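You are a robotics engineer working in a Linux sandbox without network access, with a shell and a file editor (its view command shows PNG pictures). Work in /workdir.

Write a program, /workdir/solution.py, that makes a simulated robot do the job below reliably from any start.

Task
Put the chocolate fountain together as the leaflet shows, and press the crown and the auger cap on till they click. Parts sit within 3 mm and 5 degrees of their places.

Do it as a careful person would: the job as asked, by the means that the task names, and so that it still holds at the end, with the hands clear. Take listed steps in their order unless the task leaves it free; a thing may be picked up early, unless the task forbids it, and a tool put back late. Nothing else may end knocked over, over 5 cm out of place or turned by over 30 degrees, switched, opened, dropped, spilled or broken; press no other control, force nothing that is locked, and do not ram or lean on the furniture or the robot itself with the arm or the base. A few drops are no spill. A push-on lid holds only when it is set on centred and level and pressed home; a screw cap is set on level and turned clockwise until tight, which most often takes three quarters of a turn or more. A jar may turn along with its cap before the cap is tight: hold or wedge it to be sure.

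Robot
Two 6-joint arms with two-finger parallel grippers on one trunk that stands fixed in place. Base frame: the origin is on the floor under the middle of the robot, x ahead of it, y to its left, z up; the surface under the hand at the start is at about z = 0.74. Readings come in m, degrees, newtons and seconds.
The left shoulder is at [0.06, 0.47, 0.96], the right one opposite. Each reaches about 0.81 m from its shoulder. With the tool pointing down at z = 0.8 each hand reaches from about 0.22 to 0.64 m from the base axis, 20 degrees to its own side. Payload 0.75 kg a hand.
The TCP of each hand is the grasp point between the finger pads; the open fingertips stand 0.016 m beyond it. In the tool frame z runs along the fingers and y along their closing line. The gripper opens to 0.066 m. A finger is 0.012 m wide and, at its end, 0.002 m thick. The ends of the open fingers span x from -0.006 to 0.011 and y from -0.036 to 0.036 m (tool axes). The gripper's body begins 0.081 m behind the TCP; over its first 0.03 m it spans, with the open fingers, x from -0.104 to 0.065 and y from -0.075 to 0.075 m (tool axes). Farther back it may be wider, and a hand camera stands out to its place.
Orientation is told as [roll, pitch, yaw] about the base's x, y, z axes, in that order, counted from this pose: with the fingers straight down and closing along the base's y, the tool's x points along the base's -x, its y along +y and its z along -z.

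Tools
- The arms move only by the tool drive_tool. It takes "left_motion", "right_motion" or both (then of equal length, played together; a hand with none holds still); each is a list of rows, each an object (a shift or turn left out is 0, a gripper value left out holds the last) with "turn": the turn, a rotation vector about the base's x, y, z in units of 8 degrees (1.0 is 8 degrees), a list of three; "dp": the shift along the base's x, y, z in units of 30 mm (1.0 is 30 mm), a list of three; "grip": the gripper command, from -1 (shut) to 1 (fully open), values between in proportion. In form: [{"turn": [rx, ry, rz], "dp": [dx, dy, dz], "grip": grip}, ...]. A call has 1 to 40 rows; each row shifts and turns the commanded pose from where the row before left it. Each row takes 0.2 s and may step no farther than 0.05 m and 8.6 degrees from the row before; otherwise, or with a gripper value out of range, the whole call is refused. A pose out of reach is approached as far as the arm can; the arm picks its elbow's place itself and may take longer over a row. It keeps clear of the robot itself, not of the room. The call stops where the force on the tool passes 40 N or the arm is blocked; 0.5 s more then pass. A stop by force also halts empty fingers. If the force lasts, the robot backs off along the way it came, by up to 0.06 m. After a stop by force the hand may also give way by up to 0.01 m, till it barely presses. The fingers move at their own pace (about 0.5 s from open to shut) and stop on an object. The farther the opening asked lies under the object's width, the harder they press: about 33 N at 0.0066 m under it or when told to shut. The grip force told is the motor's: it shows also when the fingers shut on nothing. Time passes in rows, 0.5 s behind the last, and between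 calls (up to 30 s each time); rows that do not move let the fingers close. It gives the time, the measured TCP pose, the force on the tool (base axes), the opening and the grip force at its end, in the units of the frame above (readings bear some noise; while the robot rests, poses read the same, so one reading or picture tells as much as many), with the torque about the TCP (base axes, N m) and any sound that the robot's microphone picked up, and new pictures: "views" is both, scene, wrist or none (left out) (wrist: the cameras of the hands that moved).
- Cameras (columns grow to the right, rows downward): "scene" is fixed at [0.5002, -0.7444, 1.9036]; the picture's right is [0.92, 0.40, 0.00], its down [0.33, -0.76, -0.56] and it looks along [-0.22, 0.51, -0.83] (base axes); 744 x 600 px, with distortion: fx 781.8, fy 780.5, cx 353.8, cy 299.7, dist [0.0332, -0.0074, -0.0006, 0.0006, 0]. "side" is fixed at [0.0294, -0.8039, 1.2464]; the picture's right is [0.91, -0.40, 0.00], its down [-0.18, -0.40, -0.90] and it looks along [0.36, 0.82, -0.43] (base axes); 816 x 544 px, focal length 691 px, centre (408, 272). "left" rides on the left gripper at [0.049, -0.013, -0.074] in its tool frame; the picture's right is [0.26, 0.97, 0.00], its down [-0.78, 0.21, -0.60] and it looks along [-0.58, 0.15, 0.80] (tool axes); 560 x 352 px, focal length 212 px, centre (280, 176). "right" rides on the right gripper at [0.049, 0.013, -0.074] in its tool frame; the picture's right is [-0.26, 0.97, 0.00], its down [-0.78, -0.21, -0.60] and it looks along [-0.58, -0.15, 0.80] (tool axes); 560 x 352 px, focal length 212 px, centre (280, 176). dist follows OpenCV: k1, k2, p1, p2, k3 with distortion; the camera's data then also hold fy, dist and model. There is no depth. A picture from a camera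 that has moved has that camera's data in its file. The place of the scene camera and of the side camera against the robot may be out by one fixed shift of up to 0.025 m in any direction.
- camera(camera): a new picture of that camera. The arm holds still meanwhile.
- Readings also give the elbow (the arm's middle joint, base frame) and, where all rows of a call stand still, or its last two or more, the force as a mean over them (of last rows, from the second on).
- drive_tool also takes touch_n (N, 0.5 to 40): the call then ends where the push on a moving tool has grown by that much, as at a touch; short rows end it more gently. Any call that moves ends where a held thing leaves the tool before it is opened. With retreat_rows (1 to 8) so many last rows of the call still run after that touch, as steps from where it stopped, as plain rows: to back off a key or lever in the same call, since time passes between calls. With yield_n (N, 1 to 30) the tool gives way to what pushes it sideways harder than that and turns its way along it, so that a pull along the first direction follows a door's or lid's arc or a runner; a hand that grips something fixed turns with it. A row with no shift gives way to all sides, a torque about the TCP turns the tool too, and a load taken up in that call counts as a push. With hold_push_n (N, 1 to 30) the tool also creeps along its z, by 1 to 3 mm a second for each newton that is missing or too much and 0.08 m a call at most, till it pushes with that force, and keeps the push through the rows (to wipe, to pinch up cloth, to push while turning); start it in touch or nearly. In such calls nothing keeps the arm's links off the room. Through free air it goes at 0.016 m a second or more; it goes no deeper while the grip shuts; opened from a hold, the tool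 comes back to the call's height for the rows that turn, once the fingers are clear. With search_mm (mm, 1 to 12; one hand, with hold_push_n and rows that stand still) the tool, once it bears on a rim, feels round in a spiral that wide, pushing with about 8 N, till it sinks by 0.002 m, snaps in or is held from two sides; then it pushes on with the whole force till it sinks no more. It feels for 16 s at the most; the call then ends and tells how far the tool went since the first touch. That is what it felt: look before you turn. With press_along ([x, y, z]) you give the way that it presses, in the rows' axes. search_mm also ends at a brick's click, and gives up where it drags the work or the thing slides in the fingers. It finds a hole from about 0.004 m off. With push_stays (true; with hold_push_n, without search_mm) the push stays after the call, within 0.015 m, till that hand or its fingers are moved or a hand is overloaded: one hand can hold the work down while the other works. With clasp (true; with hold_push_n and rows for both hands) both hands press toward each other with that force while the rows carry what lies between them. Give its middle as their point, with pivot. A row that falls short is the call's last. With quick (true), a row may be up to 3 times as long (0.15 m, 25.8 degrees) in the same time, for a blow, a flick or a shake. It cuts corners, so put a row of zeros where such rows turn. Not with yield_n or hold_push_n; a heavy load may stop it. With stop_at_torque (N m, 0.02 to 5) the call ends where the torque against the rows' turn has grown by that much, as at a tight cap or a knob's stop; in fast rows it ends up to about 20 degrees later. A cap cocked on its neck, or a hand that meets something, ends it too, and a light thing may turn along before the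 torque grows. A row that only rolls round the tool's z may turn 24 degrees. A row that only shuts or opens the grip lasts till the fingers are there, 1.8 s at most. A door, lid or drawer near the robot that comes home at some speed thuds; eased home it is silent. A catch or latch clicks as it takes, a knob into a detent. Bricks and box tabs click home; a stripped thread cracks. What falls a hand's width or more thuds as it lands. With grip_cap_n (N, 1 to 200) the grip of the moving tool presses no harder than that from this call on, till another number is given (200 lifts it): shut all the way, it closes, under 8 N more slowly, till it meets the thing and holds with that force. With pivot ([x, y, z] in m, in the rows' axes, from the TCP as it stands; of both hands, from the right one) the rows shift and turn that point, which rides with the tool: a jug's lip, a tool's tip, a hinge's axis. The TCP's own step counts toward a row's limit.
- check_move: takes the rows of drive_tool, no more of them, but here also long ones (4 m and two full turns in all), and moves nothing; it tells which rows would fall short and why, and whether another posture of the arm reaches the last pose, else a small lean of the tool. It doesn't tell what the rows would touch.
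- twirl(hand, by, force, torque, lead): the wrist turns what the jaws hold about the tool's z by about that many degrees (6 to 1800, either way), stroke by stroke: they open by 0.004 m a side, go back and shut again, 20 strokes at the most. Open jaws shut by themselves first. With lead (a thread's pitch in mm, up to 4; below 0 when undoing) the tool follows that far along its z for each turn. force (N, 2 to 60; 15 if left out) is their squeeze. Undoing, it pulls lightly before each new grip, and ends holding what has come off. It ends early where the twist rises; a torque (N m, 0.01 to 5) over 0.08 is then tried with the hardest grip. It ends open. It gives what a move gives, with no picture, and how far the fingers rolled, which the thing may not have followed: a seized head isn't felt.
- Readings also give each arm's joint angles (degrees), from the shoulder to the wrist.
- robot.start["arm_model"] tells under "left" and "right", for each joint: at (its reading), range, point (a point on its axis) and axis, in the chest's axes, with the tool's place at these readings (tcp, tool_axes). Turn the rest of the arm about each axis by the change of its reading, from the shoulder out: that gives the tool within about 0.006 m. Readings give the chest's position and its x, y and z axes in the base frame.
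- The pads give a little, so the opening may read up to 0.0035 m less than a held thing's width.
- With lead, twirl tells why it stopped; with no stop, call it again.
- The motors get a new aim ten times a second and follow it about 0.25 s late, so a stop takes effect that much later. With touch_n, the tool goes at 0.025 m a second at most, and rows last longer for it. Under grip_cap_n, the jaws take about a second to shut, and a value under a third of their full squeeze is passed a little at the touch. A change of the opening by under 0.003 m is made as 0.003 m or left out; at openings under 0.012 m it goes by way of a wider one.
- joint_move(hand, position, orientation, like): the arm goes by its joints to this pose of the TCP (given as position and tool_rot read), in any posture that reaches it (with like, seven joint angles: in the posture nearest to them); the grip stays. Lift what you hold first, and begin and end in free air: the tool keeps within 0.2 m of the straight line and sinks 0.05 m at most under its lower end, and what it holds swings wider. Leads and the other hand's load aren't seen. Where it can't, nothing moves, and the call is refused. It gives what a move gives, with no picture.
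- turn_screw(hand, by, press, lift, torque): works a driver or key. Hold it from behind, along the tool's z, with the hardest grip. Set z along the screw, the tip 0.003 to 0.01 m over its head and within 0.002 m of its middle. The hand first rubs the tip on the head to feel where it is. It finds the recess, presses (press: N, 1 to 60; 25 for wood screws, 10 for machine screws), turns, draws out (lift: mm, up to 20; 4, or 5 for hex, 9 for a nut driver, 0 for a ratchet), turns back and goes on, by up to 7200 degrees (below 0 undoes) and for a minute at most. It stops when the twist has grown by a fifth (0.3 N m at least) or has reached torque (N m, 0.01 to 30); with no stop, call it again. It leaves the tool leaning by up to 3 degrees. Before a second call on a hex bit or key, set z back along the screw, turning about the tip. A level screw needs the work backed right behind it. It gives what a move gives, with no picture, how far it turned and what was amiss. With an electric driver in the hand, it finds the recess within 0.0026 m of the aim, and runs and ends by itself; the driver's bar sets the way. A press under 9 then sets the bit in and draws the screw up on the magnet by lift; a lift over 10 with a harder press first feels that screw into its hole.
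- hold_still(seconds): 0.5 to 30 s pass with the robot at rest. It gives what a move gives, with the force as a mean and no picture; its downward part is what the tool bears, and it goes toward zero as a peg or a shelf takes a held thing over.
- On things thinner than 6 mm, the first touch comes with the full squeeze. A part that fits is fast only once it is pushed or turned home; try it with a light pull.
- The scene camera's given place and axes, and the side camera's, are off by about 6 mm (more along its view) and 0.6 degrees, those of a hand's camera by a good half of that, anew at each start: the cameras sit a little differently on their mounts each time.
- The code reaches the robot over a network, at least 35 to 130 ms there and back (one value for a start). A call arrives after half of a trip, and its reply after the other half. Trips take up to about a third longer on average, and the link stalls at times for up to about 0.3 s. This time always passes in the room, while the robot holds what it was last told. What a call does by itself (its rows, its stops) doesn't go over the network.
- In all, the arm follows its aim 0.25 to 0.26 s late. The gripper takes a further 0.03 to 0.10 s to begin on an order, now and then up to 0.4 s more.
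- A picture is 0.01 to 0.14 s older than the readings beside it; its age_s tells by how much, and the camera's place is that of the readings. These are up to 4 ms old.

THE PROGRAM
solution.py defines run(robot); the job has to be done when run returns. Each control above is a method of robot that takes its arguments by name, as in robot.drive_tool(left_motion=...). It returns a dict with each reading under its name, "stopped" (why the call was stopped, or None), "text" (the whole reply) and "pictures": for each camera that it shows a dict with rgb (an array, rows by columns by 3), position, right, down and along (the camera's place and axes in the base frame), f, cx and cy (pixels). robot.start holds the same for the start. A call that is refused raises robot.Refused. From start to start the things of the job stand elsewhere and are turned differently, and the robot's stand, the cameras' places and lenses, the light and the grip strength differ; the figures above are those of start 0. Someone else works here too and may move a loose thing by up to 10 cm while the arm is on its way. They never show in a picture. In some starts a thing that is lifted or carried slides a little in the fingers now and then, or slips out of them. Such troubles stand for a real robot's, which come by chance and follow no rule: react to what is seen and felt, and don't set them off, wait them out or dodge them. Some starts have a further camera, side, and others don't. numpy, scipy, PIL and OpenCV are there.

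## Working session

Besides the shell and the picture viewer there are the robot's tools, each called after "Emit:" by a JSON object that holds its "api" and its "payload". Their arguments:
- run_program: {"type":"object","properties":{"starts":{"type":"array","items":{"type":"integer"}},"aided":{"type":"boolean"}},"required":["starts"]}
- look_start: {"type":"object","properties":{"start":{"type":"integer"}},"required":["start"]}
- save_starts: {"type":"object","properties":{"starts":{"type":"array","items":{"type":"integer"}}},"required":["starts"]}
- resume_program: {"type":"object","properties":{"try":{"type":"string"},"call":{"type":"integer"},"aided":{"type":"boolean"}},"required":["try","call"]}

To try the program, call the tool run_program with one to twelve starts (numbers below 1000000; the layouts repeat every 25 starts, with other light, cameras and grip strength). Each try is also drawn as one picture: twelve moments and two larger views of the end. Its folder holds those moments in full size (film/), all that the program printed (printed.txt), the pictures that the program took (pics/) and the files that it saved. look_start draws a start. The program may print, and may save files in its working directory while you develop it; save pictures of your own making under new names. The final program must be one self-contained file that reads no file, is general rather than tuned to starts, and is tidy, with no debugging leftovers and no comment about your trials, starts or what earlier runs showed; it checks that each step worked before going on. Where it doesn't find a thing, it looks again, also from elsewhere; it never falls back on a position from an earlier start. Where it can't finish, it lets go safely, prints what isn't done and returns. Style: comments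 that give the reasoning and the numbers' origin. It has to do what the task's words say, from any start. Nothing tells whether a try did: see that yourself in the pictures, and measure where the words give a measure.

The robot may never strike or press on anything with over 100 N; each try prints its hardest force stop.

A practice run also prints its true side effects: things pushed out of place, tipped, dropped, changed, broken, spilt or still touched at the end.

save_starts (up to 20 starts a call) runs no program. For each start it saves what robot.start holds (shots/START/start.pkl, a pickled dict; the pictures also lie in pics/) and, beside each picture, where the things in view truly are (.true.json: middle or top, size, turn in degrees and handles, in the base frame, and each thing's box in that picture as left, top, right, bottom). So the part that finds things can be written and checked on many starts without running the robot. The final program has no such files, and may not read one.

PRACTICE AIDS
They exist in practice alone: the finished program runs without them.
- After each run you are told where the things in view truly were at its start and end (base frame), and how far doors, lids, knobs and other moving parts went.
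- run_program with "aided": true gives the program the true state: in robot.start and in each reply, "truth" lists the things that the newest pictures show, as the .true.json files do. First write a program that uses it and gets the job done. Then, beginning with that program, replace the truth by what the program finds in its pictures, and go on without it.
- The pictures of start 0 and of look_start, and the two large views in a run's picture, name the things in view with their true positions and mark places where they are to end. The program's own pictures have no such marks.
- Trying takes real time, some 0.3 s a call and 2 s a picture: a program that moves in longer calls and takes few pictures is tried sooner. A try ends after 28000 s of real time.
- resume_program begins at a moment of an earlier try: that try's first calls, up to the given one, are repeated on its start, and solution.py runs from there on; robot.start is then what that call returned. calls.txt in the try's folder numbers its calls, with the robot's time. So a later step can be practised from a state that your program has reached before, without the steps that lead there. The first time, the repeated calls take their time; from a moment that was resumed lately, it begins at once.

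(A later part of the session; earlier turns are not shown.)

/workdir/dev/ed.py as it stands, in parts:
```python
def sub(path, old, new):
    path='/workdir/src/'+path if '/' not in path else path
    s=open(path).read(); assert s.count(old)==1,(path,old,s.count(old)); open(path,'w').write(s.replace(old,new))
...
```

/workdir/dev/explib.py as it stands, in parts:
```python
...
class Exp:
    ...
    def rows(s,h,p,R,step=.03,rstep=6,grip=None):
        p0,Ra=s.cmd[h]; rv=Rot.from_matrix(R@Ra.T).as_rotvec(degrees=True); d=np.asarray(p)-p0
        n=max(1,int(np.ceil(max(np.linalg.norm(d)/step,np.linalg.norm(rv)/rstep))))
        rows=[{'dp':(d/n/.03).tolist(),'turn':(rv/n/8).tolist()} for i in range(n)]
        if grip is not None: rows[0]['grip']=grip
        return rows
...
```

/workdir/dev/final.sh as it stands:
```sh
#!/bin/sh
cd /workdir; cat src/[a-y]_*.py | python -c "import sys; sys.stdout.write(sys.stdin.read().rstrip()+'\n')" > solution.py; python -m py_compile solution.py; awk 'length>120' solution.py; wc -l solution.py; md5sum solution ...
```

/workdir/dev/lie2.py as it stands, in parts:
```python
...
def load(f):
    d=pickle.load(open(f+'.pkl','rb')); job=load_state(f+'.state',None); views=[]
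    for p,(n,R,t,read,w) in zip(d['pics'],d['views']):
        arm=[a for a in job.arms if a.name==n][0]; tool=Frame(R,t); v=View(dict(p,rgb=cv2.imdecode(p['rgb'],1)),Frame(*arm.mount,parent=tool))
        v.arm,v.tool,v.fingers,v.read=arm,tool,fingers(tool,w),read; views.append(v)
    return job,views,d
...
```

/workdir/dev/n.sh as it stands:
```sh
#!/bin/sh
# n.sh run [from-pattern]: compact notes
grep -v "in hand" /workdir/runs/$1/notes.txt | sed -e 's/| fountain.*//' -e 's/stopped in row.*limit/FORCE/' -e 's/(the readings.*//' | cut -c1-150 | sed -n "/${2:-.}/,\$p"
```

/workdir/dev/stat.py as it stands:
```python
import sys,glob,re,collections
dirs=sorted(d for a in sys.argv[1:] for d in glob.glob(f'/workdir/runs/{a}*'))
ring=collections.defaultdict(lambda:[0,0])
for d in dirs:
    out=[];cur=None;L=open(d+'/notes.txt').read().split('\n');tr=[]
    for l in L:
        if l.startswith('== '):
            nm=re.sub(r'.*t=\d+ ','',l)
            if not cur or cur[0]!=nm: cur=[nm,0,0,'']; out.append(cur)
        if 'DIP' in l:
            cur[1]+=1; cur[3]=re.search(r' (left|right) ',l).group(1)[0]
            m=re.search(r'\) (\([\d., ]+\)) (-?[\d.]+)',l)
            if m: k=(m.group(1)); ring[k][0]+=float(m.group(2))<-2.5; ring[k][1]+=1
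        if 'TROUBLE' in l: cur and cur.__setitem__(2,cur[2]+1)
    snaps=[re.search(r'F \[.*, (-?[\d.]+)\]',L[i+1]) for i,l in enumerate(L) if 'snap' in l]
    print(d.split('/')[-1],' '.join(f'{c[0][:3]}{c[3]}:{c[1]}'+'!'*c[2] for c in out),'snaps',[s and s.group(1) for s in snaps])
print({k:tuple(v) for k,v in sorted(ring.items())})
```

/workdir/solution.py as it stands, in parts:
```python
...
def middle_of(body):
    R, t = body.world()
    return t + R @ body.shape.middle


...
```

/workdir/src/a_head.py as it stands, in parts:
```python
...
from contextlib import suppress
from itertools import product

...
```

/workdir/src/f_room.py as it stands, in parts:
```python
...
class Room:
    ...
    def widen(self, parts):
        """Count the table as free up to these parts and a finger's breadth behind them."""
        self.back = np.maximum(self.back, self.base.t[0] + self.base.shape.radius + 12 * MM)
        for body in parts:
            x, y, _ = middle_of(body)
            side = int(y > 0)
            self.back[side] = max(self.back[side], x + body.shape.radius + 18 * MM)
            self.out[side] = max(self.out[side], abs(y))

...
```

Emit:
{"api": "run_program", "payload": {"starts": [301,302,303,307,308,310,311,312,314,316,321,322], "aided": true}}

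```text
start 301: the program ran to its end; ended at 680 s after 446 calls; force stops 0; side effects: none; picture: runs/036_start301/film.png
truly, at the start (base frame, m): fountain base middle [0.459, -0.06, 0.791], turned -92.0 degrees; auger bearing middle [0.339, -0.167, 0.744], turned 102.0 degrees; fountain auger middle [0.5, 0.133, 0.829], turned -60.0 degrees; fountain tower middle [0.38, 0.084, 0.824], turned 166.0 degrees; large tier middle [0.495, -0.235, 0.755], turned -90.0 degrees; tier spacer middle [0.426, 0.183, 0.746], turned 27.0 degrees; medium tier middle [0.367, -0.309, 0.755], turned 68.0 degrees; tier spacer middle [0.338, -0.433, 0.746], turned -22.0 degrees; small tier middle [0.346, 0.279, 0.755], turned -115.0 degrees; fountain crown middle [0.506, -0.394, 0.751], turned -172.0 degrees; auger cap middle [0.329, 0.118, 0.75], turned -90.0 degrees; leaflet middle [0.669, -0.285, 0.873], turned -90.0 degrees; carousel post middle [0.564, -0.551, 0.819], turned -90.0 degrees; leaflet middle [0.676, 0.165, 0.873], turned 90.0 degrees
truly, at the end (base frame, m): fountain base middle [0.459, -0.06, 0.791], turned -92.0 degrees; auger bearing middle [0.459, -0.06, 0.822], turned 105.0 degrees; fountain auger middle [0.459, -0.061, 0.915], turned -79.0 degrees; fountain tower middle [0.46, -0.06, 0.89], turned 152.0 degrees; large tier middle [0.46, -0.059, 0.861], turned -72.0 degrees; tier spacer middle [0.46, -0.06, 0.882], turned -17.0 degrees; medium tier middle [0.46, -0.059, 0.903], turned 85.0 degrees; tier spacer middle [0.46, -0.06, 0.924], turned 16.0 degrees; small tier middle [0.46, -0.06, 0.945], turned -132.0 degrees; fountain crown middle [0.46, -0.06, 0.975], turned -136.0 degrees; auger cap middle [0.459, -0.061,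 1.002], turned -112.0 degrees; carousel post middle [0.564, -0.551, 0.819], turned -90.0 degrees; carousel spindle middle [0.564, -0.62, 0.832], turned -90.0 degrees

start 302: the program ran to its end; ended at 712 s after 463 calls; force stops 1, the hardest at 40 N; side effects: none; picture: runs/036_start302/film.png
truly, at the start (base frame, m): fountain base middle [0.385, 0.0, 0.791], turned -90.0 degrees; auger bearing middle [0.43, 0.258, 0.744], turned 86.0 degrees; fountain auger middle [0.388, 0.139, 0.829], turned -92.0 degrees; fountain tower middle [0.357, 0.376, 0.824], turned 171.0 degrees; large tier middle [0.409, -0.182, 0.755], turned -87.0 degrees; tier spacer middle [0.259, -0.042, 0.746], turned -67.0 degrees; medium tier middle [0.264, -0.263, 0.755], turned -112.0 degrees; tier spacer middle [0.253, -0.14, 0.746], turned -48.0 degrees; small tier middle [0.303, 0.203, 0.755], turned 14.0 degrees; fountain crown middle [0.432, -0.315, 0.751], turned 41.0 degrees; auger cap middle [0.331, -0.413, 0.75], turned 176.0 degrees; leaflet middle [0.595, -0.22, 0.873], turned -90.0 degrees; carousel post middle [0.464, -0.501, 0.819], turned -90.0 degrees; leaflet middle [0.576, 0.215, 0.873], turned 90.0 degrees; carousel candle middle [0.516, -0.501, 0.778], turned -90.0 degrees; carousel spindle middle [0.464, -0.57, 0.832], turned -90.0 degrees
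truly, at the end (base frame, m): fountain base middle [0.385, 0.0, 0.791], turned -90.0 degrees; auger bearing middle [0.385, -0.001, 0.822], turned 14.0 degrees; fountain auger middle [0.385, 0.0, 0.915], turned -104.0 degrees; fountain tower middle [0.386, 0.0, 0.89], turned 132.0 degrees; large tier middle [0.386, 0.0, 0.861], turned -72.0 degrees; tier spacer middle [0.385, -0.001, 0.924], turned -106.0 degrees; medium tier middle [0.386, -0.001, 0.903], turned -150.0 degrees; tier spacer middle [0.387, 0.0, 0.882], turned -97.0 degrees; small tier middle [0.386, 0.0, 0.945], turned 7.0 degrees; fountain crown middle [0.386, 0.0, 0.975], turned 73.0 degrees; auger cap middle [0.385, 0.0, 1.002], turned -152.0 degrees; carousel post middle [0.464, -0.501, 0.819], turned -90.0 degrees; carousel spindle middle [0.464, -0.57, 0.832], turned -90.0 degrees; carousel candle middle [0.516, -0.501, 0.778], turned -90.0 degrees; carousel post middle [0.464, -0.639, 0.819], turned -90.0 degrees; carousel candle middle [0.516, -0.547, 0.778], turned -90.0 degrees
Step 1: the left arm was stopped (stopped in row 1 (left hand): the force on the tool passed its limit at 40 N (the readings are from after the stop); the commanded pose is now the measured one).

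start 303: the program ran to its end; ended at 720 s after 449 calls; force stops 0; side effects: none; picture: runs/036_start303/film.png
truly, at the start (base frame, m): fountain base middle [0.435, 0.0, 0.791], turned -90.0 degrees; auger bearing middle [0.478, 0.26, 0.744], turned -87.0 degrees; fountain auger middle [0.493, 0.135, 0.829], turned -78.0 degrees; fountain tower middle [0.305, 0.316, 0.824], turned 138.0 degrees; large tier middle [0.451, -0.173, 0.755], turned -82.0 degrees; tier spacer middle [0.456, 0.342, 0.746], turned 97.0 degrees; medium tier middle [0.313, -0.224, 0.755], turned -69.0 degrees; tier spacer middle [0.31, -0.122, 0.746], turned 108.0 degrees; small tier middle [0.372, 0.153, 0.755], turned -1.0 degrees; fountain crown middle [0.454, -0.346, 0.751], turned -66.0 degrees; auger cap middle [0.285, 0.055, 0.75], turned -86.0 degrees; leaflet middle [0.626, 0.215, 0.873], turned 90.0 degrees
truly, at the end (base frame, m): fountain base middle [0.435, 0.0, 0.791], turned -90.0 degrees; auger bearing middle [0.435, -0.001, 0.822], turned -161.0 degrees; fountain auger middle [0.435, 0.0, 0.915], turned -107.0 degrees; fountain tower middle [0.435, 0.0, 0.89], turned 74.0 degrees; tier spacer middle [0.435, -0.001, 0.882], turned 60.0 degrees; medium tier middle [0.434, -0.001, 0.903], turned -63.0 degrees; tier spacer middle [0.435, 0.0, 0.924], turned 100.0 degrees; small tier middle [0.435, -0.001, 0.945], turned -11.0 degrees; fountain crown middle [0.435, 0.0, 0.975], turned -31.0 degrees; auger cap middle [0.435, 0.0, 1.002], turned -104.0 degrees; carousel post middle [0.514, -0.501, 0.819], turned -90.0 degrees; carousel spindle middle [0.514, -0.57, 0.832], turned -90.0 degrees; carousel candle middle [0.566, -0.501, 0.778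], turned -90.0 degrees; carousel candle middle [0.566, -0.547, 0.778], turned -90.0 degrees; parts block middle [0.54, -0.57, 0.75], turned 90.0 degrees

start 307: the program ran to its end; ended at 794 s after 532 calls; force stops 0; side effects: none; picture: runs/036_start307/film.png
truly, at the start (base frame, m): fountain base middle [0.43, 0.03, 0.791], turned -88.0 degrees; auger bearing middle [0.337, 0.331, 0.744], turned -35.0 degrees; fountain auger middle [0.413, 0.214, 0.829], turned -95.0 degrees; fountain tower middle [0.407, 0.306, 0.824], turned 100.0 degrees; large tier middle [0.462, -0.137, 0.755], turned -94.0 degrees; tier spacer middle [0.312, 0.167, 0.746], turned 88.0 degrees; medium tier middle [0.359, -0.273, 0.755], turned 154.0 degrees; tier spacer middle [0.282, -0.101, 0.746], turned -163.0 degrees; small tier middle [0.453, 0.422, 0.755], turned 122.0 degrees; fountain crown middle [0.376, -0.379, 0.751], turned 78.0 degrees; auger cap middle [0.273, 0.107, 0.75], turned 106.0 degrees; leaflet middle [0.657, -0.196, 0.873], turned -91.0 degrees; leaflet middle [0.626, 0.265, 0.873], turned 90.0 degrees; carousel post middle [0.514, -0.451, 0.819], turned -90.0 degrees
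truly, at the end (base frame, m): fountain base middle [0.43, 0.03, 0.791], turned -88.0 degrees; auger bearing middle [0.43, 0.03, 0.822], turned -75.0 degrees; fountain auger middle [0.429, 0.031, 0.915], turned -139.0 degrees; fountain tower middle [0.43, 0.031, 0.89], turned 79.0 degrees; large tier middle [0.43, 0.031, 0.861], turned -81.0 degrees; tier spacer middle [0.43, 0.03, 0.924], turned 65.0 degrees; medium tier middle [0.43, 0.031, 0.903], turned 174.0 degrees; tier spacer middle [0.431, 0.031, 0.882], turned 161.0 degrees; small tier middle [0.43, 0.031, 0.945], turned 83.0 degrees; fountain crown middle [0.43, 0.031, 0.975], turned 116.0 degrees; auger cap middle [0.429, 0.031, 1.002], turned 155.0 degrees; carousel post middle [0.514, -0.451, 0.819], turned -90.0 degrees; carousel spindle middle [0.514, -0.52, 0.832], turned -90.0 degrees; carousel post middle [0.514, -0.589, 0.819], turned -90.0 degrees; carousel candle middle [0.566, -0.451, 0.778], turned -90.0 degrees; carousel candle middle [0.566, -0.497, 0.778], turned -90.0 degrees
Step 5: the spacer is not where it was.
Step 8: the left arm was stopped (stopped in row 1 (left hand): the held thing left the tool; the commanded pose is now the measured one).

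start 308: the program ran to its end; ended at 731 s after 472 calls; force stops 0; side effects: none; picture: runs/036_start308/film.png
truly, at the start (base frame, m): fountain base middle [0.435, 0.05, 0.791], turned -90.0 degrees; auger bearing middle [0.308, 0.082, 0.744], turned 163.0 degrees; fountain auger middle [0.414, 0.169, 0.829], turned -68.0 degrees; fountain tower middle [0.348, 0.42, 0.824], turned -10.0 degrees; large tier middle [0.459, -0.118, 0.755], turned -82.0 degrees; tier spacer middle [0.441, 0.288, 0.746], turned -103.0 degrees; medium tier middle [0.33, -0.23, 0.755], turned -90.0 degrees; tier spacer middle [0.3, -0.137, 0.746], turned 72.0 degrees; small tier middle [0.431, 0.415, 0.755], turned -4.0 degrees; fountain crown middle [0.493, -0.292, 0.751], turned 153.0 degrees; auger cap middle [0.336, -0.325, 0.75], turned 85.0 degrees; leaflet middle [0.626, 0.265, 0.873], turned 90.0 degrees
truly, at the end (base frame, m): fountain base middle [0.435, 0.05, 0.791], turned -90.0 degrees; auger bearing middle [0.436, 0.05, 0.822], turned 166.0 degrees; fountain auger middle [0.435, 0.049, 0.915], turned -79.0 degrees; fountain tower middle [0.436, 0.05, 0.89], turned -96.0 degrees; large tier middle [0.436, 0.05, 0.861], turned -69.0 degrees; medium tier middle [0.436, 0.05, 0.903], turned -78.0 degrees; small tier middle [0.436, 0.049, 0.945], turned -46.0 degrees; fountain crown middle [0.436, 0.05, 0.975], turned -175.0 degrees; auger cap middle [0.435, 0.049, 1.002], turned 110.0 degrees; carousel post middle [0.514, -0.451, 0.819], turned -90.0 degrees; carousel spindle middle [0.514, -0.52, 0.832], turned -90.0 degrees; carousel post middle [0.514, -0.589, 0.819], turned -90.0 degrees; carousel candle middle [0.566, -0.451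, 0.778], turned -90.0 degrees; carousel candle middle [0.566, -0.497, 0.778], turned -90.0 degrees; parts block middle [0.54, -0.52, 0.75], turned 90.0 degrees; carousel candle middle [0.566, -0.543, 0.778], turned -90.0 degrees

start 310: the program ran to its end; ended at 652 s after 428 calls; force stops 0; side effects: none; picture: runs/036_start310/film.png
truly, at the start (base frame, m): fountain base middle [0.426, 0.053, 0.791], turned -95.0 degrees; auger bearing middle [0.296, -0.032, 0.744], turned 51.0 degrees; fountain auger middle [0.425, 0.21, 0.829], turned -123.0 degrees; fountain tower middle [0.459, 0.402, 0.824], turned 123.0 degrees; large tier middle [0.413, -0.152, 0.755], turned -114.0 degrees; tier spacer middle [0.285, 0.419, 0.746], turned -18.0 degrees; medium tier middle [0.326, -0.317, 0.755], turned 3.0 degrees; tier spacer middle [0.46, -0.294, 0.746], turned -27.0 degrees; small tier middle [0.344, 0.332, 0.755], turned -18.0 degrees; fountain crown middle [0.428, -0.37, 0.751], turned -7.0 degrees; auger cap middle [0.287, -0.086, 0.75], turned 78.0 degrees; leaflet middle [0.626, 0.265, 0.873], turned 90.0 degrees; leaflet middle [0.634, -0.16, 0.873], turned -90.0 degrees
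truly, at the end (base frame, m): fountain base middle [0.426, 0.053, 0.791], turned -95.0 degrees; auger bearing middle [0.427, 0.053, 0.822], turned 57.0 degrees; fountain auger middle [0.426, 0.054, 0.915], turned -136.0 degrees; fountain tower middle [0.427, 0.053, 0.89], turned 82.0 degrees; large tier middle [0.427, 0.053, 0.861], turned -101.0 degrees; tier spacer middle [0.426, 0.053, 0.924], turned -159.0 degrees; medium tier middle [0.427, 0.052, 0.903], turned 28.0 degrees; tier spacer middle [0.427, 0.053, 0.882], turned -25.0 degrees; small tier middle [0.427, 0.053, 0.945], turned -42.0 degrees; fountain crown middle [0.427, 0.053, 0.975], turned 33.0 degrees; auger cap middle [0.426, 0.054, 1.002], turned 96.0 degrees; carousel post middle [0.514, -0.451, 0.819], turned -90.0 degrees; carousel spindle middle [0.514, -0.52, 0.832], turned -90.0 degrees; carousel post middle [0.514, -0.589, 0.819], turned -90.0 degrees; carousel candle middle [0.566, -0.451, 0.778], turned -90.0 degrees; carousel candle middle [0.566, -0.497, 0.778], turned -90.0 degrees

start 311: the program ran to its end; ended at 855 s after 572 calls; force stops 0; side effects: none; picture: runs/036_start311/film.png
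truly, at the start (base frame, m): fountain base middle [0.485, 0.05, 0.791], turned -90.0 degrees; auger bearing middle [0.327, 0.2, 0.744], turned 16.0 degrees; fountain auger middle [0.495, 0.202, 0.829], turned -116.0 degrees; fountain tower middle [0.44, 0.274, 0.824], turned -114.0 degrees; large tier middle [0.497, -0.174, 0.755], turned -87.0 degrees; tier spacer middle [0.328, -0.014, 0.746], turned 12.0 degrees; medium tier middle [0.389, -0.363, 0.755], turned -117.0 degrees; tier spacer middle [0.394, -0.123, 0.746], turned 145.0 degrees; small tier middle [0.374, 0.364, 0.755], turned 101.0 degrees; fountain crown middle [0.516, -0.349, 0.751], turned -118.0 degrees; auger cap middle [0.365, 0.124, 0.75], turned -159.0 degrees; leaflet middle [0.697, -0.191, 0.873], turned -95.0 degrees; carousel post middle [0.564, -0.451, 0.819], turned -90.0 degrees
truly, at the end (base frame, m): fountain base middle [0.485, 0.05, 0.791], turned -90.0 degrees; auger bearing middle [0.485, 0.049, 0.822], turned 22.0 degrees; fountain auger middle [0.485, 0.05, 0.915], turned 172.0 degrees; fountain tower middle [0.485, 0.05, 0.89], turned -131.0 degrees; large tier middle [0.485, 0.051, 0.861], turned -70.0 degrees; tier spacer middle [0.486, 0.05, 0.924], turned 28.0 degrees; medium tier middle [0.486, 0.05, 0.903], turned -84.0 degrees; tier spacer middle [0.485, 0.05, 0.882], turned 150.0 degrees; small tier middle [0.486, 0.049, 0.945], turned 74.0 degrees; fountain crown middle [0.485, 0.05, 0.975], turned -83.0 degrees; auger cap middle [0.485, 0.05, 1.002], turned -156.0 degrees; carousel post middle [0.564, -0.451, 0.819], turned -90.0 degrees; carousel spindle middle [0.564, -0.52, 0.832], turned -90.0 degrees; carousel post middle [0.564, -0.589, 0.819], turned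 -90.0 degrees
Step 7: the spacer is not where it was.

start 312: the program ran to its end; ended at 827 s after 548 calls; force stops 0; side effects: none; picture: runs/036_start312/film.png
truly, at the start (base frame, m): fountain base middle [0.421, -0.008, 0.791], turned -98.0 degrees; auger bearing middle [0.339, -0.218, 0.744], turned 157.0 degrees; fountain auger middle [0.465, 0.18, 0.829], turned -60.0 degrees; fountain tower middle [0.439, 0.37, 0.824], turned 10.0 degrees; large tier middle [0.452, -0.207, 0.755], turned -81.0 degrees; tier spacer middle [0.359, 0.145, 0.746], turned 50.0 degrees; medium tier middle [0.322, -0.314, 0.755], turned -101.0 degrees; tier spacer middle [0.284, -0.147, 0.746], turned 86.0 degrees; small tier middle [0.446, 0.269, 0.755], turned -78.0 degrees; fountain crown middle [0.479, -0.355, 0.751], turned -122.0 degrees; auger cap middle [0.264, 0.053, 0.75], turned -14.0 degrees; leaflet middle [0.626, 0.215, 0.873], turned 90.0 degrees; leaflet middle [0.642, -0.228, 0.873], turned -92.0 degrees; carousel post middle [0.514, -0.501, 0.819], turned -90.0 degrees; carousel candle middle [0.566, -0.501, 0.778], turned -90.0 degrees; carousel spindle middle [0.514, -0.57, 0.832], turned -90.0 degrees
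truly, at the end (base frame, m): fountain base middle [0.421, -0.008, 0.791], turned -98.0 degrees; auger bearing middle [0.421, -0.007, 0.822], turned -140.0 degrees; fountain auger middle [0.421, -0.007, 0.915], turned -92.0 degrees; fountain tower middle [0.421, -0.007, 0.89], turned -31.0 degrees; large tier middle [0.421, -0.006, 0.861], turned -60.0 degrees; tier spacer middle [0.422, -0.007, 0.882], turned 43.0 degrees; medium tier middle [0.421, -0.007, 0.903], turned -90.0 degrees; tier spacer middle [0.422, -0.007, 0.924], turned 52.0 degrees; small tier middle [0.422, -0.008, 0.945], turned -98.0 degrees; fountain crown middle [0.421, -0.007, 0.975], turned -56.0 degrees; auger cap middle [0.421, -0.007, 1.002], turned 26.0 degrees; carousel post middle [0.514, -0.501, 0.819], turned -90.0 degrees; carousel spindle middle [0.514, -0.57, 0.832], turned -90.0 degrees; carousel post middle [0.514, -0.639, 0.819], turned -90.0 degrees; carousel candle middle [0.566, -0.501, 0.778], turned -90.0 degrees; carousel candle middle [0.566, -0.547, 0.778], turned -90.0 degrees
Step 1: the fingers didn't close well on the bearing.
Step 6: the right arm was stopped (stopped in row 4 (right hand): the held thing left the tool; the commanded pose is now the measured one).

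start 314: the program ran to its end; ended at 750 s after 502 calls; force stops 0; side effects: none; picture: runs/036_start314/film.png
truly, at the start (base frame, m): fountain base middle [0.396, 0.048, 0.791], turned -89.0 degrees; auger bearing middle [0.344, 0.283, 0.744], turned 11.0 degrees; fountain auger middle [0.478, 0.224, 0.829], turned -105.0 degrees; fountain tower middle [0.291, 0.403, 0.824], turned -63.0 degrees; large tier middle [0.445, -0.125, 0.755], turned -91.0 degrees; tier spacer middle [0.363, 0.177, 0.746], turned -152.0 degrees; medium tier middle [0.309, -0.241, 0.755], turned -101.0 degrees; tier spacer middle [0.322, -0.114, 0.746], turned 136.0 degrees; small tier middle [0.446, 0.355, 0.755], turned 36.0 degrees; fountain crown middle [0.466, -0.312, 0.751], turned -178.0 degrees; auger cap middle [0.396, -0.24, 0.75], turned -73.0 degrees; leaflet middle [0.618, -0.201, 0.873], turned -89.0 degrees; carousel post middle [0.514, -0.451, 0.819], turned -90.0 degrees
truly, at the end (base frame, m): fountain base middle [0.396, 0.048, 0.791], turned -89.0 degrees; fountain auger middle [0.396, 0.049, 0.915], turned -155.0 degrees; fountain tower middle [0.396, 0.048, 0.89], turned -143.0 degrees; large tier middle [0.396, 0.048, 0.861], turned -76.0 degrees; tier spacer middle [0.396, 0.047, 0.924], turned -160.0 degrees; medium tier middle [0.397, 0.047, 0.903], turned -85.0 degrees; tier spacer middle [0.396, 0.049, 0.882], turned 139.0 degrees; small tier middle [0.396, 0.047, 0.945], turned 2.0 degrees; fountain crown middle [0.396, 0.048, 0.975], turned -113.0 degrees; auger cap middle [0.396, 0.049, 1.002], turned -50.0 degrees; carousel post middle [0.514, -0.451, 0.819], turned -90.0 degrees; carousel spindle middle [0.514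, -0.52, 0.832], turned -90.0 degrees; carousel post middle [0.514, -0.589, 0.819], turned -90.0 degrees; carousel candle middle [0.566, -0.451, 0.778], turned -90.0 degrees; carousel candle middle [0.566, -0.497, 0.778], turned -90.0 degrees; parts block middle [0.54, -0.52, 0.75], turned 90.0 degrees
Step 6: the medium tier is not where it was.

start 316: the program ran to its end; ended at 687 s after 446 calls; force stops 0; side effects: none; picture: runs/036_start316/film.png
truly, at the start (base frame, m): fountain base middle [0.485, 0.05, 0.791], turned -90.0 degrees; auger bearing middle [0.353, 0.127, 0.744], turned 108.0 degrees; fountain auger middle [0.519, 0.207, 0.829], turned -80.0 degrees; fountain tower middle [0.425, 0.414, 0.824], turned -177.0 degrees; large tier middle [0.529, -0.161, 0.755], turned -84.0 degrees; tier spacer middle [0.48, 0.28, 0.746], turned 10.0 degrees; medium tier middle [0.362, -0.247, 0.755], turned -75.0 degrees; tier spacer middle [0.329, -0.137, 0.746], turned 72.0 degrees; small tier middle [0.358, 0.32, 0.755], turned 148.0 degrees; fountain crown middle [0.444, -0.37, 0.751], turned -73.0 degrees; auger cap middle [0.335, -0.002, 0.75], turned -110.0 degrees; leaflet middle [0.676, 0.265, 0.873], turned 90.0 degrees; leaflet middle [0.714, -0.181, 0.873], turned -88.0 degrees
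truly, at the end (base frame, m): fountain base middle [0.485, 0.05, 0.791], turned -90.0 degrees; auger bearing middle [0.485, 0.049, 0.822], turned 155.0 degrees; fountain auger middle [0.485, 0.05, 0.915], turned -94.0 degrees; fountain tower middle [0.485, 0.049, 0.89], turned 150.0 degrees; large tier middle [0.486, 0.049, 0.861], turned -61.0 degrees; tier spacer middle [0.486, 0.049, 0.882], turned -40.0 degrees; medium tier middle [0.485, 0.05, 0.903], turned -60.0 degrees; tier spacer middle [0.485, 0.049, 0.924], turned 72.0 degrees; small tier middle [0.486, 0.049, 0.945], turned 129.0 degrees; fountain crown middle [0.485, 0.049, 0.975], turned -36.0 degrees; auger cap middle [0.485, 0.05, 1.002], turned -113.0 degrees; carousel post middle [0.564, -0.451, 0.819], turned -90.0 degrees; carousel spindle middle [0.564, -0.52, 0.832], turned -90.0 degrees; carousel post middle [0.564, -0.589, 0.819], turned -90.0 degrees

start 321: the program ran to its end; ended at 772 s after 515 calls; force stops 0; side effects: none; picture: runs/036_start321/film.png
truly, at the start (base frame, m): fountain base middle [0.517, 0.024, 0.791], turned -86.0 degrees; auger bearing middle [0.366, 0.023, 0.744], turned -10.0 degrees; fountain auger middle [0.536, 0.151, 0.829], turned -124.0 degrees; fountain tower middle [0.566, 0.301, 0.824], turned 102.0 degrees; large tier middle [0.545, -0.163, 0.755], turned -90.0 degrees; tier spacer middle [0.409, 0.177, 0.746], turned 154.0 degrees; medium tier middle [0.412, -0.311, 0.755], turned 89.0 degrees; tier spacer middle [0.391, -0.185, 0.746], turned 131.0 degrees; small tier middle [0.486, 0.332, 0.755], turned -83.0 degrees; fountain crown middle [0.533, -0.313, 0.751], turned -34.0 degrees; auger cap middle [0.366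, 0.066, 0.75], turned -11.0 degrees; leaflet middle [0.726, 0.215, 0.873], turned 90.0 degrees
truly, at the end (base frame, m): fountain base middle [0.517, 0.024, 0.791], turned -86.0 degrees; auger bearing middle [0.518, 0.024, 0.822], turned 18.0 degrees; fountain auger middle [0.518, 0.024, 0.915], turned -134.0 degrees; fountain tower middle [0.518, 0.024, 0.89], turned 80.0 degrees; large tier middle [0.518, 0.024, 0.861], turned -75.0 degrees; tier spacer middle [0.518, 0.023, 0.882], turned 144.0 degrees; medium tier middle [0.518, 0.025, 0.903], turned 116.0 degrees; tier spacer middle [0.517, 0.025, 0.924], turned 144.0 degrees; small tier middle [0.518, 0.024, 0.945], turned -113.0 degrees; fountain crown middle [0.518, 0.024, 0.975], turned -5.0 degrees; auger cap middle [0.518, 0.024, 1.002], turned -3.0 degrees; carousel post middle [0.614, -0.501, 0.819], turned -90.0 degrees

start 322: the program ran to its end; ended at 682 s after 470 calls; force stops 0; side effects: none; picture: runs/036_start322/film.png
truly, at the start (base frame, m): fountain base middle [0.473, -0.047, 0.791], turned -88.0 degrees; auger bearing middle [0.352, 0.07, 0.744], turned 3.0 degrees; fountain auger middle [0.412, 0.091, 0.829], turned -82.0 degrees; fountain tower middle [0.502, 0.149, 0.824], turned 112.0 degrees; large tier middle [0.509, -0.233, 0.755], turned -82.0 degrees; tier spacer middle [0.378, 0.16, 0.746], turned -1.0 degrees; medium tier middle [0.364, -0.368, 0.755], turned -106.0 degrees; tier spacer middle [0.395, -0.199, 0.746], turned 143.0 degrees; small tier middle [0.511, 0.306, 0.755], turned 153.0 degrees; fountain crown middle [0.472, -0.352, 0.751], turned 112.0 degrees; auger cap middle [0.465, 0.089, 0.75], turned -16.0 degrees; leaflet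 middle [0.676, 0.165, 0.873], turned 90.0 degrees
truly, at the end (base frame, m): fountain base middle [0.473, -0.047, 0.791], turned -88.0 degrees; auger bearing middle [0.473, -0.047, 0.822], turned -11.0 degrees; fountain auger middle [0.473, -0.047, 0.915], turned -99.0 degrees; fountain tower middle [0.473, -0.048, 0.89], turned 96.0 degrees; large tier middle [0.472, -0.048, 0.861], turned -65.0 degrees; tier spacer middle [0.472, -0.047, 0.924], turned -9.0 degrees; medium tier middle [0.472, -0.048, 0.903], turned -75.0 degrees; tier spacer middle [0.473, -0.047, 0.882], turned 150.0 degrees; small tier middle [0.472, -0.048, 0.945], turned 92.0 degrees; fountain crown middle [0.473, -0.048, 0.975], turned 142.0 degrees; auger cap middle [0.473, -0.047, 1.002], turned -26.0 degrees; carousel post middle [0.564, -0.551, 0.819], turned -90.0 degrees; carousel spindle middle [0.564, -0.62, 0.832], turned -90.0 degrees
```

```bash
cd /workdir; for s in runs/036_start*; do sh dev/n.sh $(basename $s) "t=.* crown" | grep -A4 "DIP crown" | grep "down z 22[0-9]" | head -1; done; echo; sh dev/n.sh 036_start302 | head -8; head -8 runs/036_start302/calls.txt | cut -c1-220; echo; sh dev/n.sh 036_start312 | head -16; for s in 307 311 314; do echo; sh dev/n.sh 036_start$s | grep -B2 -A4 "not where"; done
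```

```text
    down z 223 [0.7, 0.2, 2.3] F [1.7, 1.2, 4.6]
    down z 223 [-0.1, 1.0, 2.3] F [0.9, 1.4, 5.7]
    down z 225 [0.3, 1.2, 0.9] F [2.5, 0.0, 3.3]
    down z 221 [1.7, 1.5, 4.9] F [2.3, 4.9, 10.4]
    down z 223 [0.7, 0.4, 3.0] F [2.3, 3.2, 7.7]
    down z 223 [0.9, 0.7, 3.1] F [0.8, 2.0, 5.4]
    down z 222 [0.6, 0.3, 3.2] F [1.6, 3.0, 6.0]
    down z 224 [-0.1, -0.3, 2.0] F [1.9, 2.8, 6.3]
    down z 224 [1.1, 1.8, 2.3] F [1.5, 4.2, 7.4]
    down z 221 [0.6, 1.5, 4.7] F [2.9, 3.3, 7.9]
    down z 223 [0.6, -0.4, 3.3] F [1.4, 2.4, 5.8]
    down z 225 [3.0, 2.5, 9.6] F [3.0, 3.0, 10.3]

-- recover [call 0]
  locate True 14 views 0.69/8016 base [384.3, -0.9, 740.1] [('bea', 0.8), ('tow', 0.79), ('sma', 0.74), ('med', 0.72), ('lar', 0.71), ('spa', 0.68), (
== [call 37] t=42 bearing
  pick bearing left 8.5 [35.0, 0.0, 30.0] room 20.0 at [429.1, 257.8, 740.0] 
  hover moved [0.1, 0.4, -0.9] 1 deg merit 0.77 True
    settle z 14 x1 [-0.2, 0.7, -1.7]
    down z 8 [-1.4, -1.7, -0.0] F [-9.2, 5.6, 10.4]
  !! drive_tool FORCE at 40 N 
1 1.9 s drive_tool
2 3.0 s joint_move
3 4.4 s drive_tool
4 5.5 s joint_move
5 6.6 s joint_move
6 10.2 s drive_tool
7 11.2 s drive_tool
8 11.2 s camera

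-- recover [call 0]
  locate True 14 views 0.67/8545 base [423.4, -10.0, 739.9] [('sma', 0.82), ('bea', 0.76), ('cap', 0.76), ('tow', 0.74), ('med', 0.71), ('spa', 0.7), 
== [call 38] t=42 bearing
  pick bearing right 8.5 [30.0, 0.0, 45.0] room 28.2 at [340.2, -220.4, 740.0] 
  hover moved [2.9, 3.1, -3.0] 0 deg merit 0.72 True
    settle z 12 x3 [-0.1, -1.2, -1.6]
    down z 6 [-0.1, -1.9, 2.5] F [-10.4, -8.1, 12.8]
  TROUBLE the fingers didn't close well on the bearing 0.74/77
-- recover [call 45]
  locate True 14 views 0.66/8634 base [423.8, -9.9, 739.9] [('sma', 0.81), ('cap', 0.76), ('tow', 0.75), ('med', 0.74), ('lar', 0.7), ('spa', 0.7), ('
== [call 83] t=112 bearing
  pick bearing right 8.5 [30.0, 0.0, -60.0] room 15.5 at [331.2, -155.1, 740.0] 
  hover moved [1.4, 1.3, -1.0] 1 deg merit 0.77 True
    settle z 14 x1 [0.3, 1.4, -0.8]
    down z 8 [-0.4, -0.1, 0.7] F [-4.8, -7.5, 6.8]
    lowering gap 17.2 [31.0, -0.0, 0.0]

== [call 183] t=266 spacer
  pick spacer left 9.0 [35.0, 0.0, 0.0] room 18.1 at [309.6, 172.8, 740.0] 
  TROUBLE the spacer is not where it was 0.11/159
-- recover [call 190]
  locate True 14 views 0.73/5952 base [429.1, 36.5, 739.9] [('sma', 0.86), ('cap', 0.81), ('med', 0.78), ('cro', 0.74), ('spa', 0.72), ('spa', 0.68)] 
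== [call 233] t=328 spacer
  pick spacer right 9.0 [40.0, 0.0, 30.0] room 31.2 at [281.8, -96.7, 740.0] 

== [call 322] t=484 spacer
  pick spacer right 9.0 [45.0, 0.0, 0.0] room 24.1 at [329.6, -16.4, 740.0] 
  TROUBLE the spacer is not where it was 0.45/151
-- recover [call 330]
  locate True 14 views 0.71/5125 base [488.0, 45.1, 740.0] [('cap', 0.8), ('sma', 0.8), ('cro', 0.71), ('spa', 0.68)] offsets [[-0.5, -0.1, 0.1, -0.3,
== [call 375] t=547 spacer
  pick spacer left 9.0 [45.0, 0.0, 0.0] room 12.4 at [325.9, 44.4, 740.0] 

== [call 220] t=328 medium tier
  pick medium tier right 26.0 [35.0, 0.0, 0.0] room 19.5 at [305.0, -240.9, 740.0] 
  TROUBLE the medium tier is not where it was 0.14/267
-- recover [call 226]
  locate True 14 views 0.74/6500 base [390.9, 48.7, 740.2] [('sma', 0.85), ('spa', 0.8), ('med', 0.78), ('cap', 0.76), ('cro', 0.7)] offsets [[0.6, 0.
== [call 269] t=387 medium tier
  pick medium tier right 26.0 [45.0, 0.0, 0.0] room 17.5 at [349.8, -196.2, 740.0] 
```

```bash
cd /workdir; cat > /tmp/c.py <<'E'
import pickle,sys,numpy as np
L=pickle.load(open(f'/workdir/runs/{sys.argv[1]}/log.pkl','rb')); a,b=int(sys.argv[2]),int(sys.argv[3]); h=sys.argv[4]
for i in range(a,b):
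    n,k,r=L[i]; rows=k.get(h+'_motion')
    T=[(t['centre'],t.get('tilt')) for t in r.get('truth',[]) if t['name']=='auger bearing']
    print(i,n,len(rows) if rows else '',rows and np.round(np.sum([x.get('dp',[0,0,0]) for x in rows],0)*30,1),rows and rows[0].get('grip'),r.get(h+'_position'),r.get(h+'_force'),r.get(h+'_grip_width'),r.get(h+'_grasp_force'),(r.get('stopped') or '')[:30],r.get('heard') or '',T)
E
python /tmp/c.py 036_start302 38 48 left; echo; python /tmp/c.py 036_start312 38 49 right; sh dev/n.sh 036_start302 | sed -n 9,16p; grep -h -B2 "didn't close well on the bearing" runs/02[5-9]*/notes.txt runs/03*/notes.txt | cut -c1-120; for f in runs/03[056]*/notes.txt; do grep -A3 "pick bearing" $f | grep "down z" | head -1; done | awk '{print $3,$6,$NF}' | tr -d '],' | sort -k3 -n | tr '\n' ';'
```

```text
38 drive_tool 30 [ 121.9 -161.4 -282.9] 0.36363636363636354 [0.3962, 0.2516, 0.7947] [1.0, -1.8, 2.7] 0.045 0.1   [([0.43, 0.258, 0.744], 0)]
39 camera  None None None None None None   [([0.43, 0.258, 0.744], 0)]
40 drive_tool 9 [ 27.4  -0.9 -27.6] None [0.4181, 0.2541, 0.7624] [-3.1, 2.2, 4.4] 0.045 0.0   [([0.43, 0.258, 0.744], 0)]
41 drive_tool 2 [ 3.8 -1.9 -5.4] None [0.4212, 0.2516, 0.7579] [-9.2, 5.6, 10.4] 0.0454 1.5   [([0.43, 0.258, 0.744], 0)]
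42 drive_tool 3 [0. 0. 0.] -1.0 [0.4235, 0.2528, 0.7579] [1.6, -0.3, 0.5] 0.0348 0.0 stopped in row 1 (left hand):   [([0.432, 0.26, 0.744], 0)]
43 drive_tool  None None [0.4235, 0.2529, 0.7579] [1.5, -1.0, -0.5] 0.0348 0.0   [([0.432, 0.26, 0.744], 0)]
44 joint_move  None None [0.4234, 0.2529, 0.7578] [1.0, -1.1, 0.4] 0.0348 0.1   [([0.432, 0.26, 0.744], 0)]
45 drive_tool 3 [0. 0. 0.] 0.5999999999999999 [0.4224, 0.2523, 0.7579] [2.1, -0.9, 1.2] 0.0528 0.1   [([0.432, 0.26, 0.744], 0)]
46 drive_tool 26 [  4.9   3.1 319.7] None [0.43, 0.2549, 1.0673] [0.6, 0.1, -4.3] 0.0528 0.1   [([0.432, 0.26, 0.744], 0)]
47 joint_move  None None [0.4288, 0.2549, 1.0586] [5.5, -4.9, 2.1] 0.0528 0.1   [([0.432, 0.26, 0.744], 0)]

38 drive_tool 4 [-80.8  -5.3  27.3] None [0.2751, -0.4123, 1.0674] [0.0, -0.3, -3.9] 0.066 0.1   [([0.339, -0.218, 0.744], 0)]
39 drive_tool 34 [  67.5  168.5 -274. ] 0.36363636363636354 [0.3424, -0.244, 0.8052] [2.3, 0.2, 2.6] 0.0449 0.1   [([0.338, -0.218, 0.744], 0)]
40 camera  None None None None None None   [([0.338, -0.217, 0.744], 0)]
41 drive_tool 9 [  7.4  25.8 -36.8] None [0.3455, -0.2204, 0.7629] [-4.1, -2.8, 2.1] 0.0449 0.0   [([0.329, -0.152, 0.744], 0)]
42 drive_tool 6 [-0.2 -0.5  1.5] None [0.346, -0.2207, 0.7629] [-3.9, -2.0, 3.9] 0.0449 0.1   [([0.329, -0.152, 0.744], 0)]
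43 drive_tool 6 [-0.4 -0.1  1.1] None [0.3452, -0.2221, 0.7638] [-4.2, -2.9, 3.6] 0.0449 0.0   [([0.329, -0.152, 0.744], 0)]
44 drive_tool 2 [ 0.3  4.3 -5.9] None [0.3454, -0.2191, 0.7614] [-10.4, -8.1, 12.8] 0.0442 0.0   [([0.329, -0.152, 0.744], 0)]
45 drive_tool 3 [0. 0. 0.] -1.0 [0.3472, -0.2179, 0.7614] [-6.2, -6.9, 12.2] 0.0 25.6   [([0.329, -0.152, 0.744], 0)]
46 drive_tool  None None [0.3473, -0.2178, 0.7614] [-6.4, -7.7, 13.3] 0.0 25.8   [([0.329, -0.152, 0.744], 0)]
47 joint_move  None None [0.3473, -0.2178, 0.7614] [-6.1, -6.6, 13.2] 0.0 26.1   [([0.329, -0.152, 0.744], 0)]
48 drive_tool 3 [0. 0. 0.] -0.4545454545454545 [0.3446, -0.2168, 0.7617] [-2.9, -0.9, 3.6] 0.0173 0.1   [([0.329, -0.152, 0.744], 0)]
  TROUBLE the left arm was stopped (FORCE at 40 N 
-- recover [call 42]
  locate True 14 views 0.69/7977 base [384.7, -0.9, 740.1] [('tow', 0.8), ('bea', 0.77), ('med', 0.75), ('sma', 0.75), ('lar', 0.7), ('spa', 0.68), ('
== [call 80] t=107 bearing
  pick bearing left 8.5 [35.0, 0.0, 45.0] room 12.8 at [431.2, 260.1, 740.0] 
  hover moved [-0.3, 0.6, -0.6] 1 deg merit 0.75 True
    settle z 14 x1 [-0.3, 0.5, 1.2]
    down z 8 [0.6, -0.9, -0.1] F [-5.1, 3.2, 4.4]
    settle z 12 x1 [0.0, -1.6, 0.8]
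    down z 7 [-2.6, -1.0, 2.2] F [-13.3, 7.1, 13.5]
  TROUBLE the fingers didn't close well on the bearing 0.64/84
--
    settle z 12 x3 [-0.1, -1.2, -1.6]
    down z 6 [-0.1, -1.9, 2.5] F [-10.4, -8.1, 12.8]
  TROUBLE the fingers didn't close well on the bearing 0.74/77
7 0.7 2.4;7 -0.4 2.6;6 1.2 2.9;8 1.1 2.9;10 1.7 3.2;7 0.3 3.4;7 0.2 3.5;7 1.0 3.6;7 0.4 3.7;6 0.4 3.8;7 0.3 3.8;10 1.4 4.1;6 -0.4 4.1;7 0.4 4.4;8 0.3 4.4;7 0.4 4.6;8 -0.5 4.9;7 0.3 5.1;8 0.2 5.5;9 0.9 5.6;8 1.2 6.0;7 0.5 6.4;7 0.4 6.9;7 0.6 8.2;7 2.2 8.2;7 0.3 8.4;6 0.1 8.5;7 -0.1 8.8;8 -0.0 10.4;7 1.0 10.5;6 0.8 10.6;8 0.6 11.0;6 1.5 11.8;6 2.5 12.8;7 2.6 12.9;8 1.3 13.7;
```

```bash
cd /workdir; sh dev/n.sh 036_start322 "t=.* crown" | grep -v push | sed -n 7,24p; python dev/stat.py 036; grep -h "on guide" runs/03[56]*/notes.txt | awk '{print $3}' | sort -n | head -12 | tr '\n' ' '; echo; grep -h "hover moved" runs/03[56]*/notes.txt | grep -o "merit.*" | sort | head -8 | tr '\n' ';'; echo; grep -h "locate" runs/03[56]*/notes.txt | awk '{print $2,$3}' | sort | uniq -c
```

```text
  see  [-2.3, 1.1, 272.9] [0.5, 0.2] true [-2.0, 0.0, 272.0] tilt 1 0.73/250 0.84/69 
    settle z 269 x1 [-1.3, 0.5, -2.2]
    settle z 259 x1 [0.3, 0.6, -0.2]
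  see  [0.0, 1.1, 258.6] [0.3, -0.5] true [0.0, 0.0, 258.0] tilt 1 0.72/249 0.81/71 
    settle z 257 x4 [0.3, 0.6, -1.6]
    down z 246 [1.0, 0.0, 1.2] F [2.5, 1.7, 2.7]
  DIP crown right [0, 0] -5.8
    down z 236 [1.1, -0.3, 1.7] F [1.4, 1.6, 3.3]
    down z 225 [3.0, 2.5, 9.6] F [3.0, 3.0, 10.3]
  see  [1.8, 0.6, 233.9] [1.5, 0.3] true [2.0, 1.0, 234.0] tilt 2 0.69/232 0.75/62 
    settle z 237 x5 [0.7, 0.5, 0.1]
    down z 225 [3.0, 2.0, 8.8] F [1.6, 2.0, 8.5]
  see  [1.5, 1.6, 233.8] [1.6, 2.2] true [2.0, 2.0, 234.0] tilt 3 0.62/231 0.81/61 
    settle z 237 x2 [-0.0, 0.0, 1.3]
    down z 226 [-0.2, -0.1, 0.3] F [1.4, 1.3, 3.0]
  released
  on guide 0.75 [-1.3, -0.5, 225.1] [0.1, 0.1]
  see  [-0.2, -0.2, 225.7] [0.1, 0.2] true [0.0, -1.0, 225.0] tilt 0 0.79/190 0.80/120 
036_start301 bear:1 augl:1 towr:1 larr:1 spal:1 medr:1 spar:1 smal:1 cror:1 capr:1 snaps ['23.0', '29.0']
036_start302 beal:1! augl:1 towl:1 larr:1 spar:1 medr:1 spar:2 smal:1 cror:1 capr:1 snaps ['29.0', '16.0']
036_start303 beal:1 augl:1 towl:1 larr:1 spal:1 medr:1 spar:1 smal:1 cror:1 capr:1 snaps ['22.0', '27.0']
036_start307 beal:1 augl:1 towl:1 larr:1 spar:1! medr:1 spal:1 smal:1! cror:1 capl:1 snaps ['22.0', '29.0']
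036_start308 bear:3 augl:1 towl:1 larr:1 spal:1 medr:1 spal:1 smal:1 cror:1 capr:1 snaps ['20.0', '19.0']
036_start310 beal:1 augl:1 towl:1 larr:1 spar:1 medr:1 spal:1 smal:1 cror:1 capl:1 snaps ['25.0', '18.0']
036_start311 beal:2 augl:1 towl:1 larr:1 spar:1 medr:1 spal:1! smal:1 cror:1 capl:1 snaps ['22.0', '20.0']
036_start312 bear:1! augl:1 towl:1 larr:1 spal:1 medr:1! spar:1 smal:1 cror:2 capl:1 snaps ['20.0', '22.0']
036_start314 beal:2 augl:1 towl:1 larr:1 spar:1 medr:1! spal:1 smal:1 cror:1 capr:3 snaps ['19.0', '22.0']
036_start316 beal:1 augl:1 towl:1 larr:1 spal:1 medr:1 spar:1 smal:1 cror:1 capl:1 snaps ['29.0', '20.0']
036_start321 beal:1 augl:1 towl:1 larr:1 spal:1 medr:1 spar:1 smal:1 cror:1 capl:1 snaps ['26.0', '26.0']
036_start322 beal:1 augl:1 towl:1 larr:1 spar:1 medr:1 spal:1 smal:1 cror:1 capl:1 snaps ['23.0', '20.0']
{}
0.45 0.49 0.53 0.54 0.55 0.57 0.57 0.57 0.58 0.58 0.58 0.59 
merit 0.49 False;merit 0.58 True;merit 0.58 True;merit 0.58 True;merit 0.58 True;merit 0.61 True;merit 0.61 True;merit 0.63 True;
      2 False 14
     32 True 14
      2 True 26
```

```bash
cd /workdir; PYTHONPATH=dev python - <<'E'
from ed import *
sub('f_room.py','''        """Count the table as free up to these parts and a finger's breadth behind them."""''','''        """Count the table as free up to these parts and a finger's breadth behind them, unless they have fallen."""''')
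sub('f_room.py','''        for body in parts:
            x, y, _ = middle_of(body)
            side = int(y > 0)''','''        for body in filterfalse(lies, parts):
            x, y, _ = body.t
            side = int(y > 0)''')
sub('a_head.py','from itertools import product','from itertools import filterfalse, product')
E
sh dev/final.sh; python -m pyflakes solution.py 2>/dev/null; grep -n -i "debug\|trial\|start [0-9]\|earlier run\|pickle\|open(\|truth" solution.py; cp solution.py cand_037.py; rm -rf src_bak_037; cp -r src src_bak_037; python dev/plan4.py 0 13 19 2>/dev/null
```

```text
2055 solution.py
59bb2c28de89868444cbb6a6d38883d8  solution.py
0 [bearing 0 move auger l40/-30 l40/-30 by [-109.  -67.]] l40/30 r40/0 l45/45 r43/0 r35/0 r30/0 l40/-45 l40/0 r35/-45 r35/0
13 l30/-75 l40/45 l45/0 r43/0 r40/120 r40/45 [spacer 0 move spacer r0/105 r0/0 by [  99. -244.]] r40/0 l40/0 r35/0 r35/45
19 [bearing 0 move tower l50/0 l50/0 by [63. 38.]] l45/30*11 l40/15 l45/30 r48/0 l35/0 r40/45 r40/0 l40/0 r35/0 r35/-135
```

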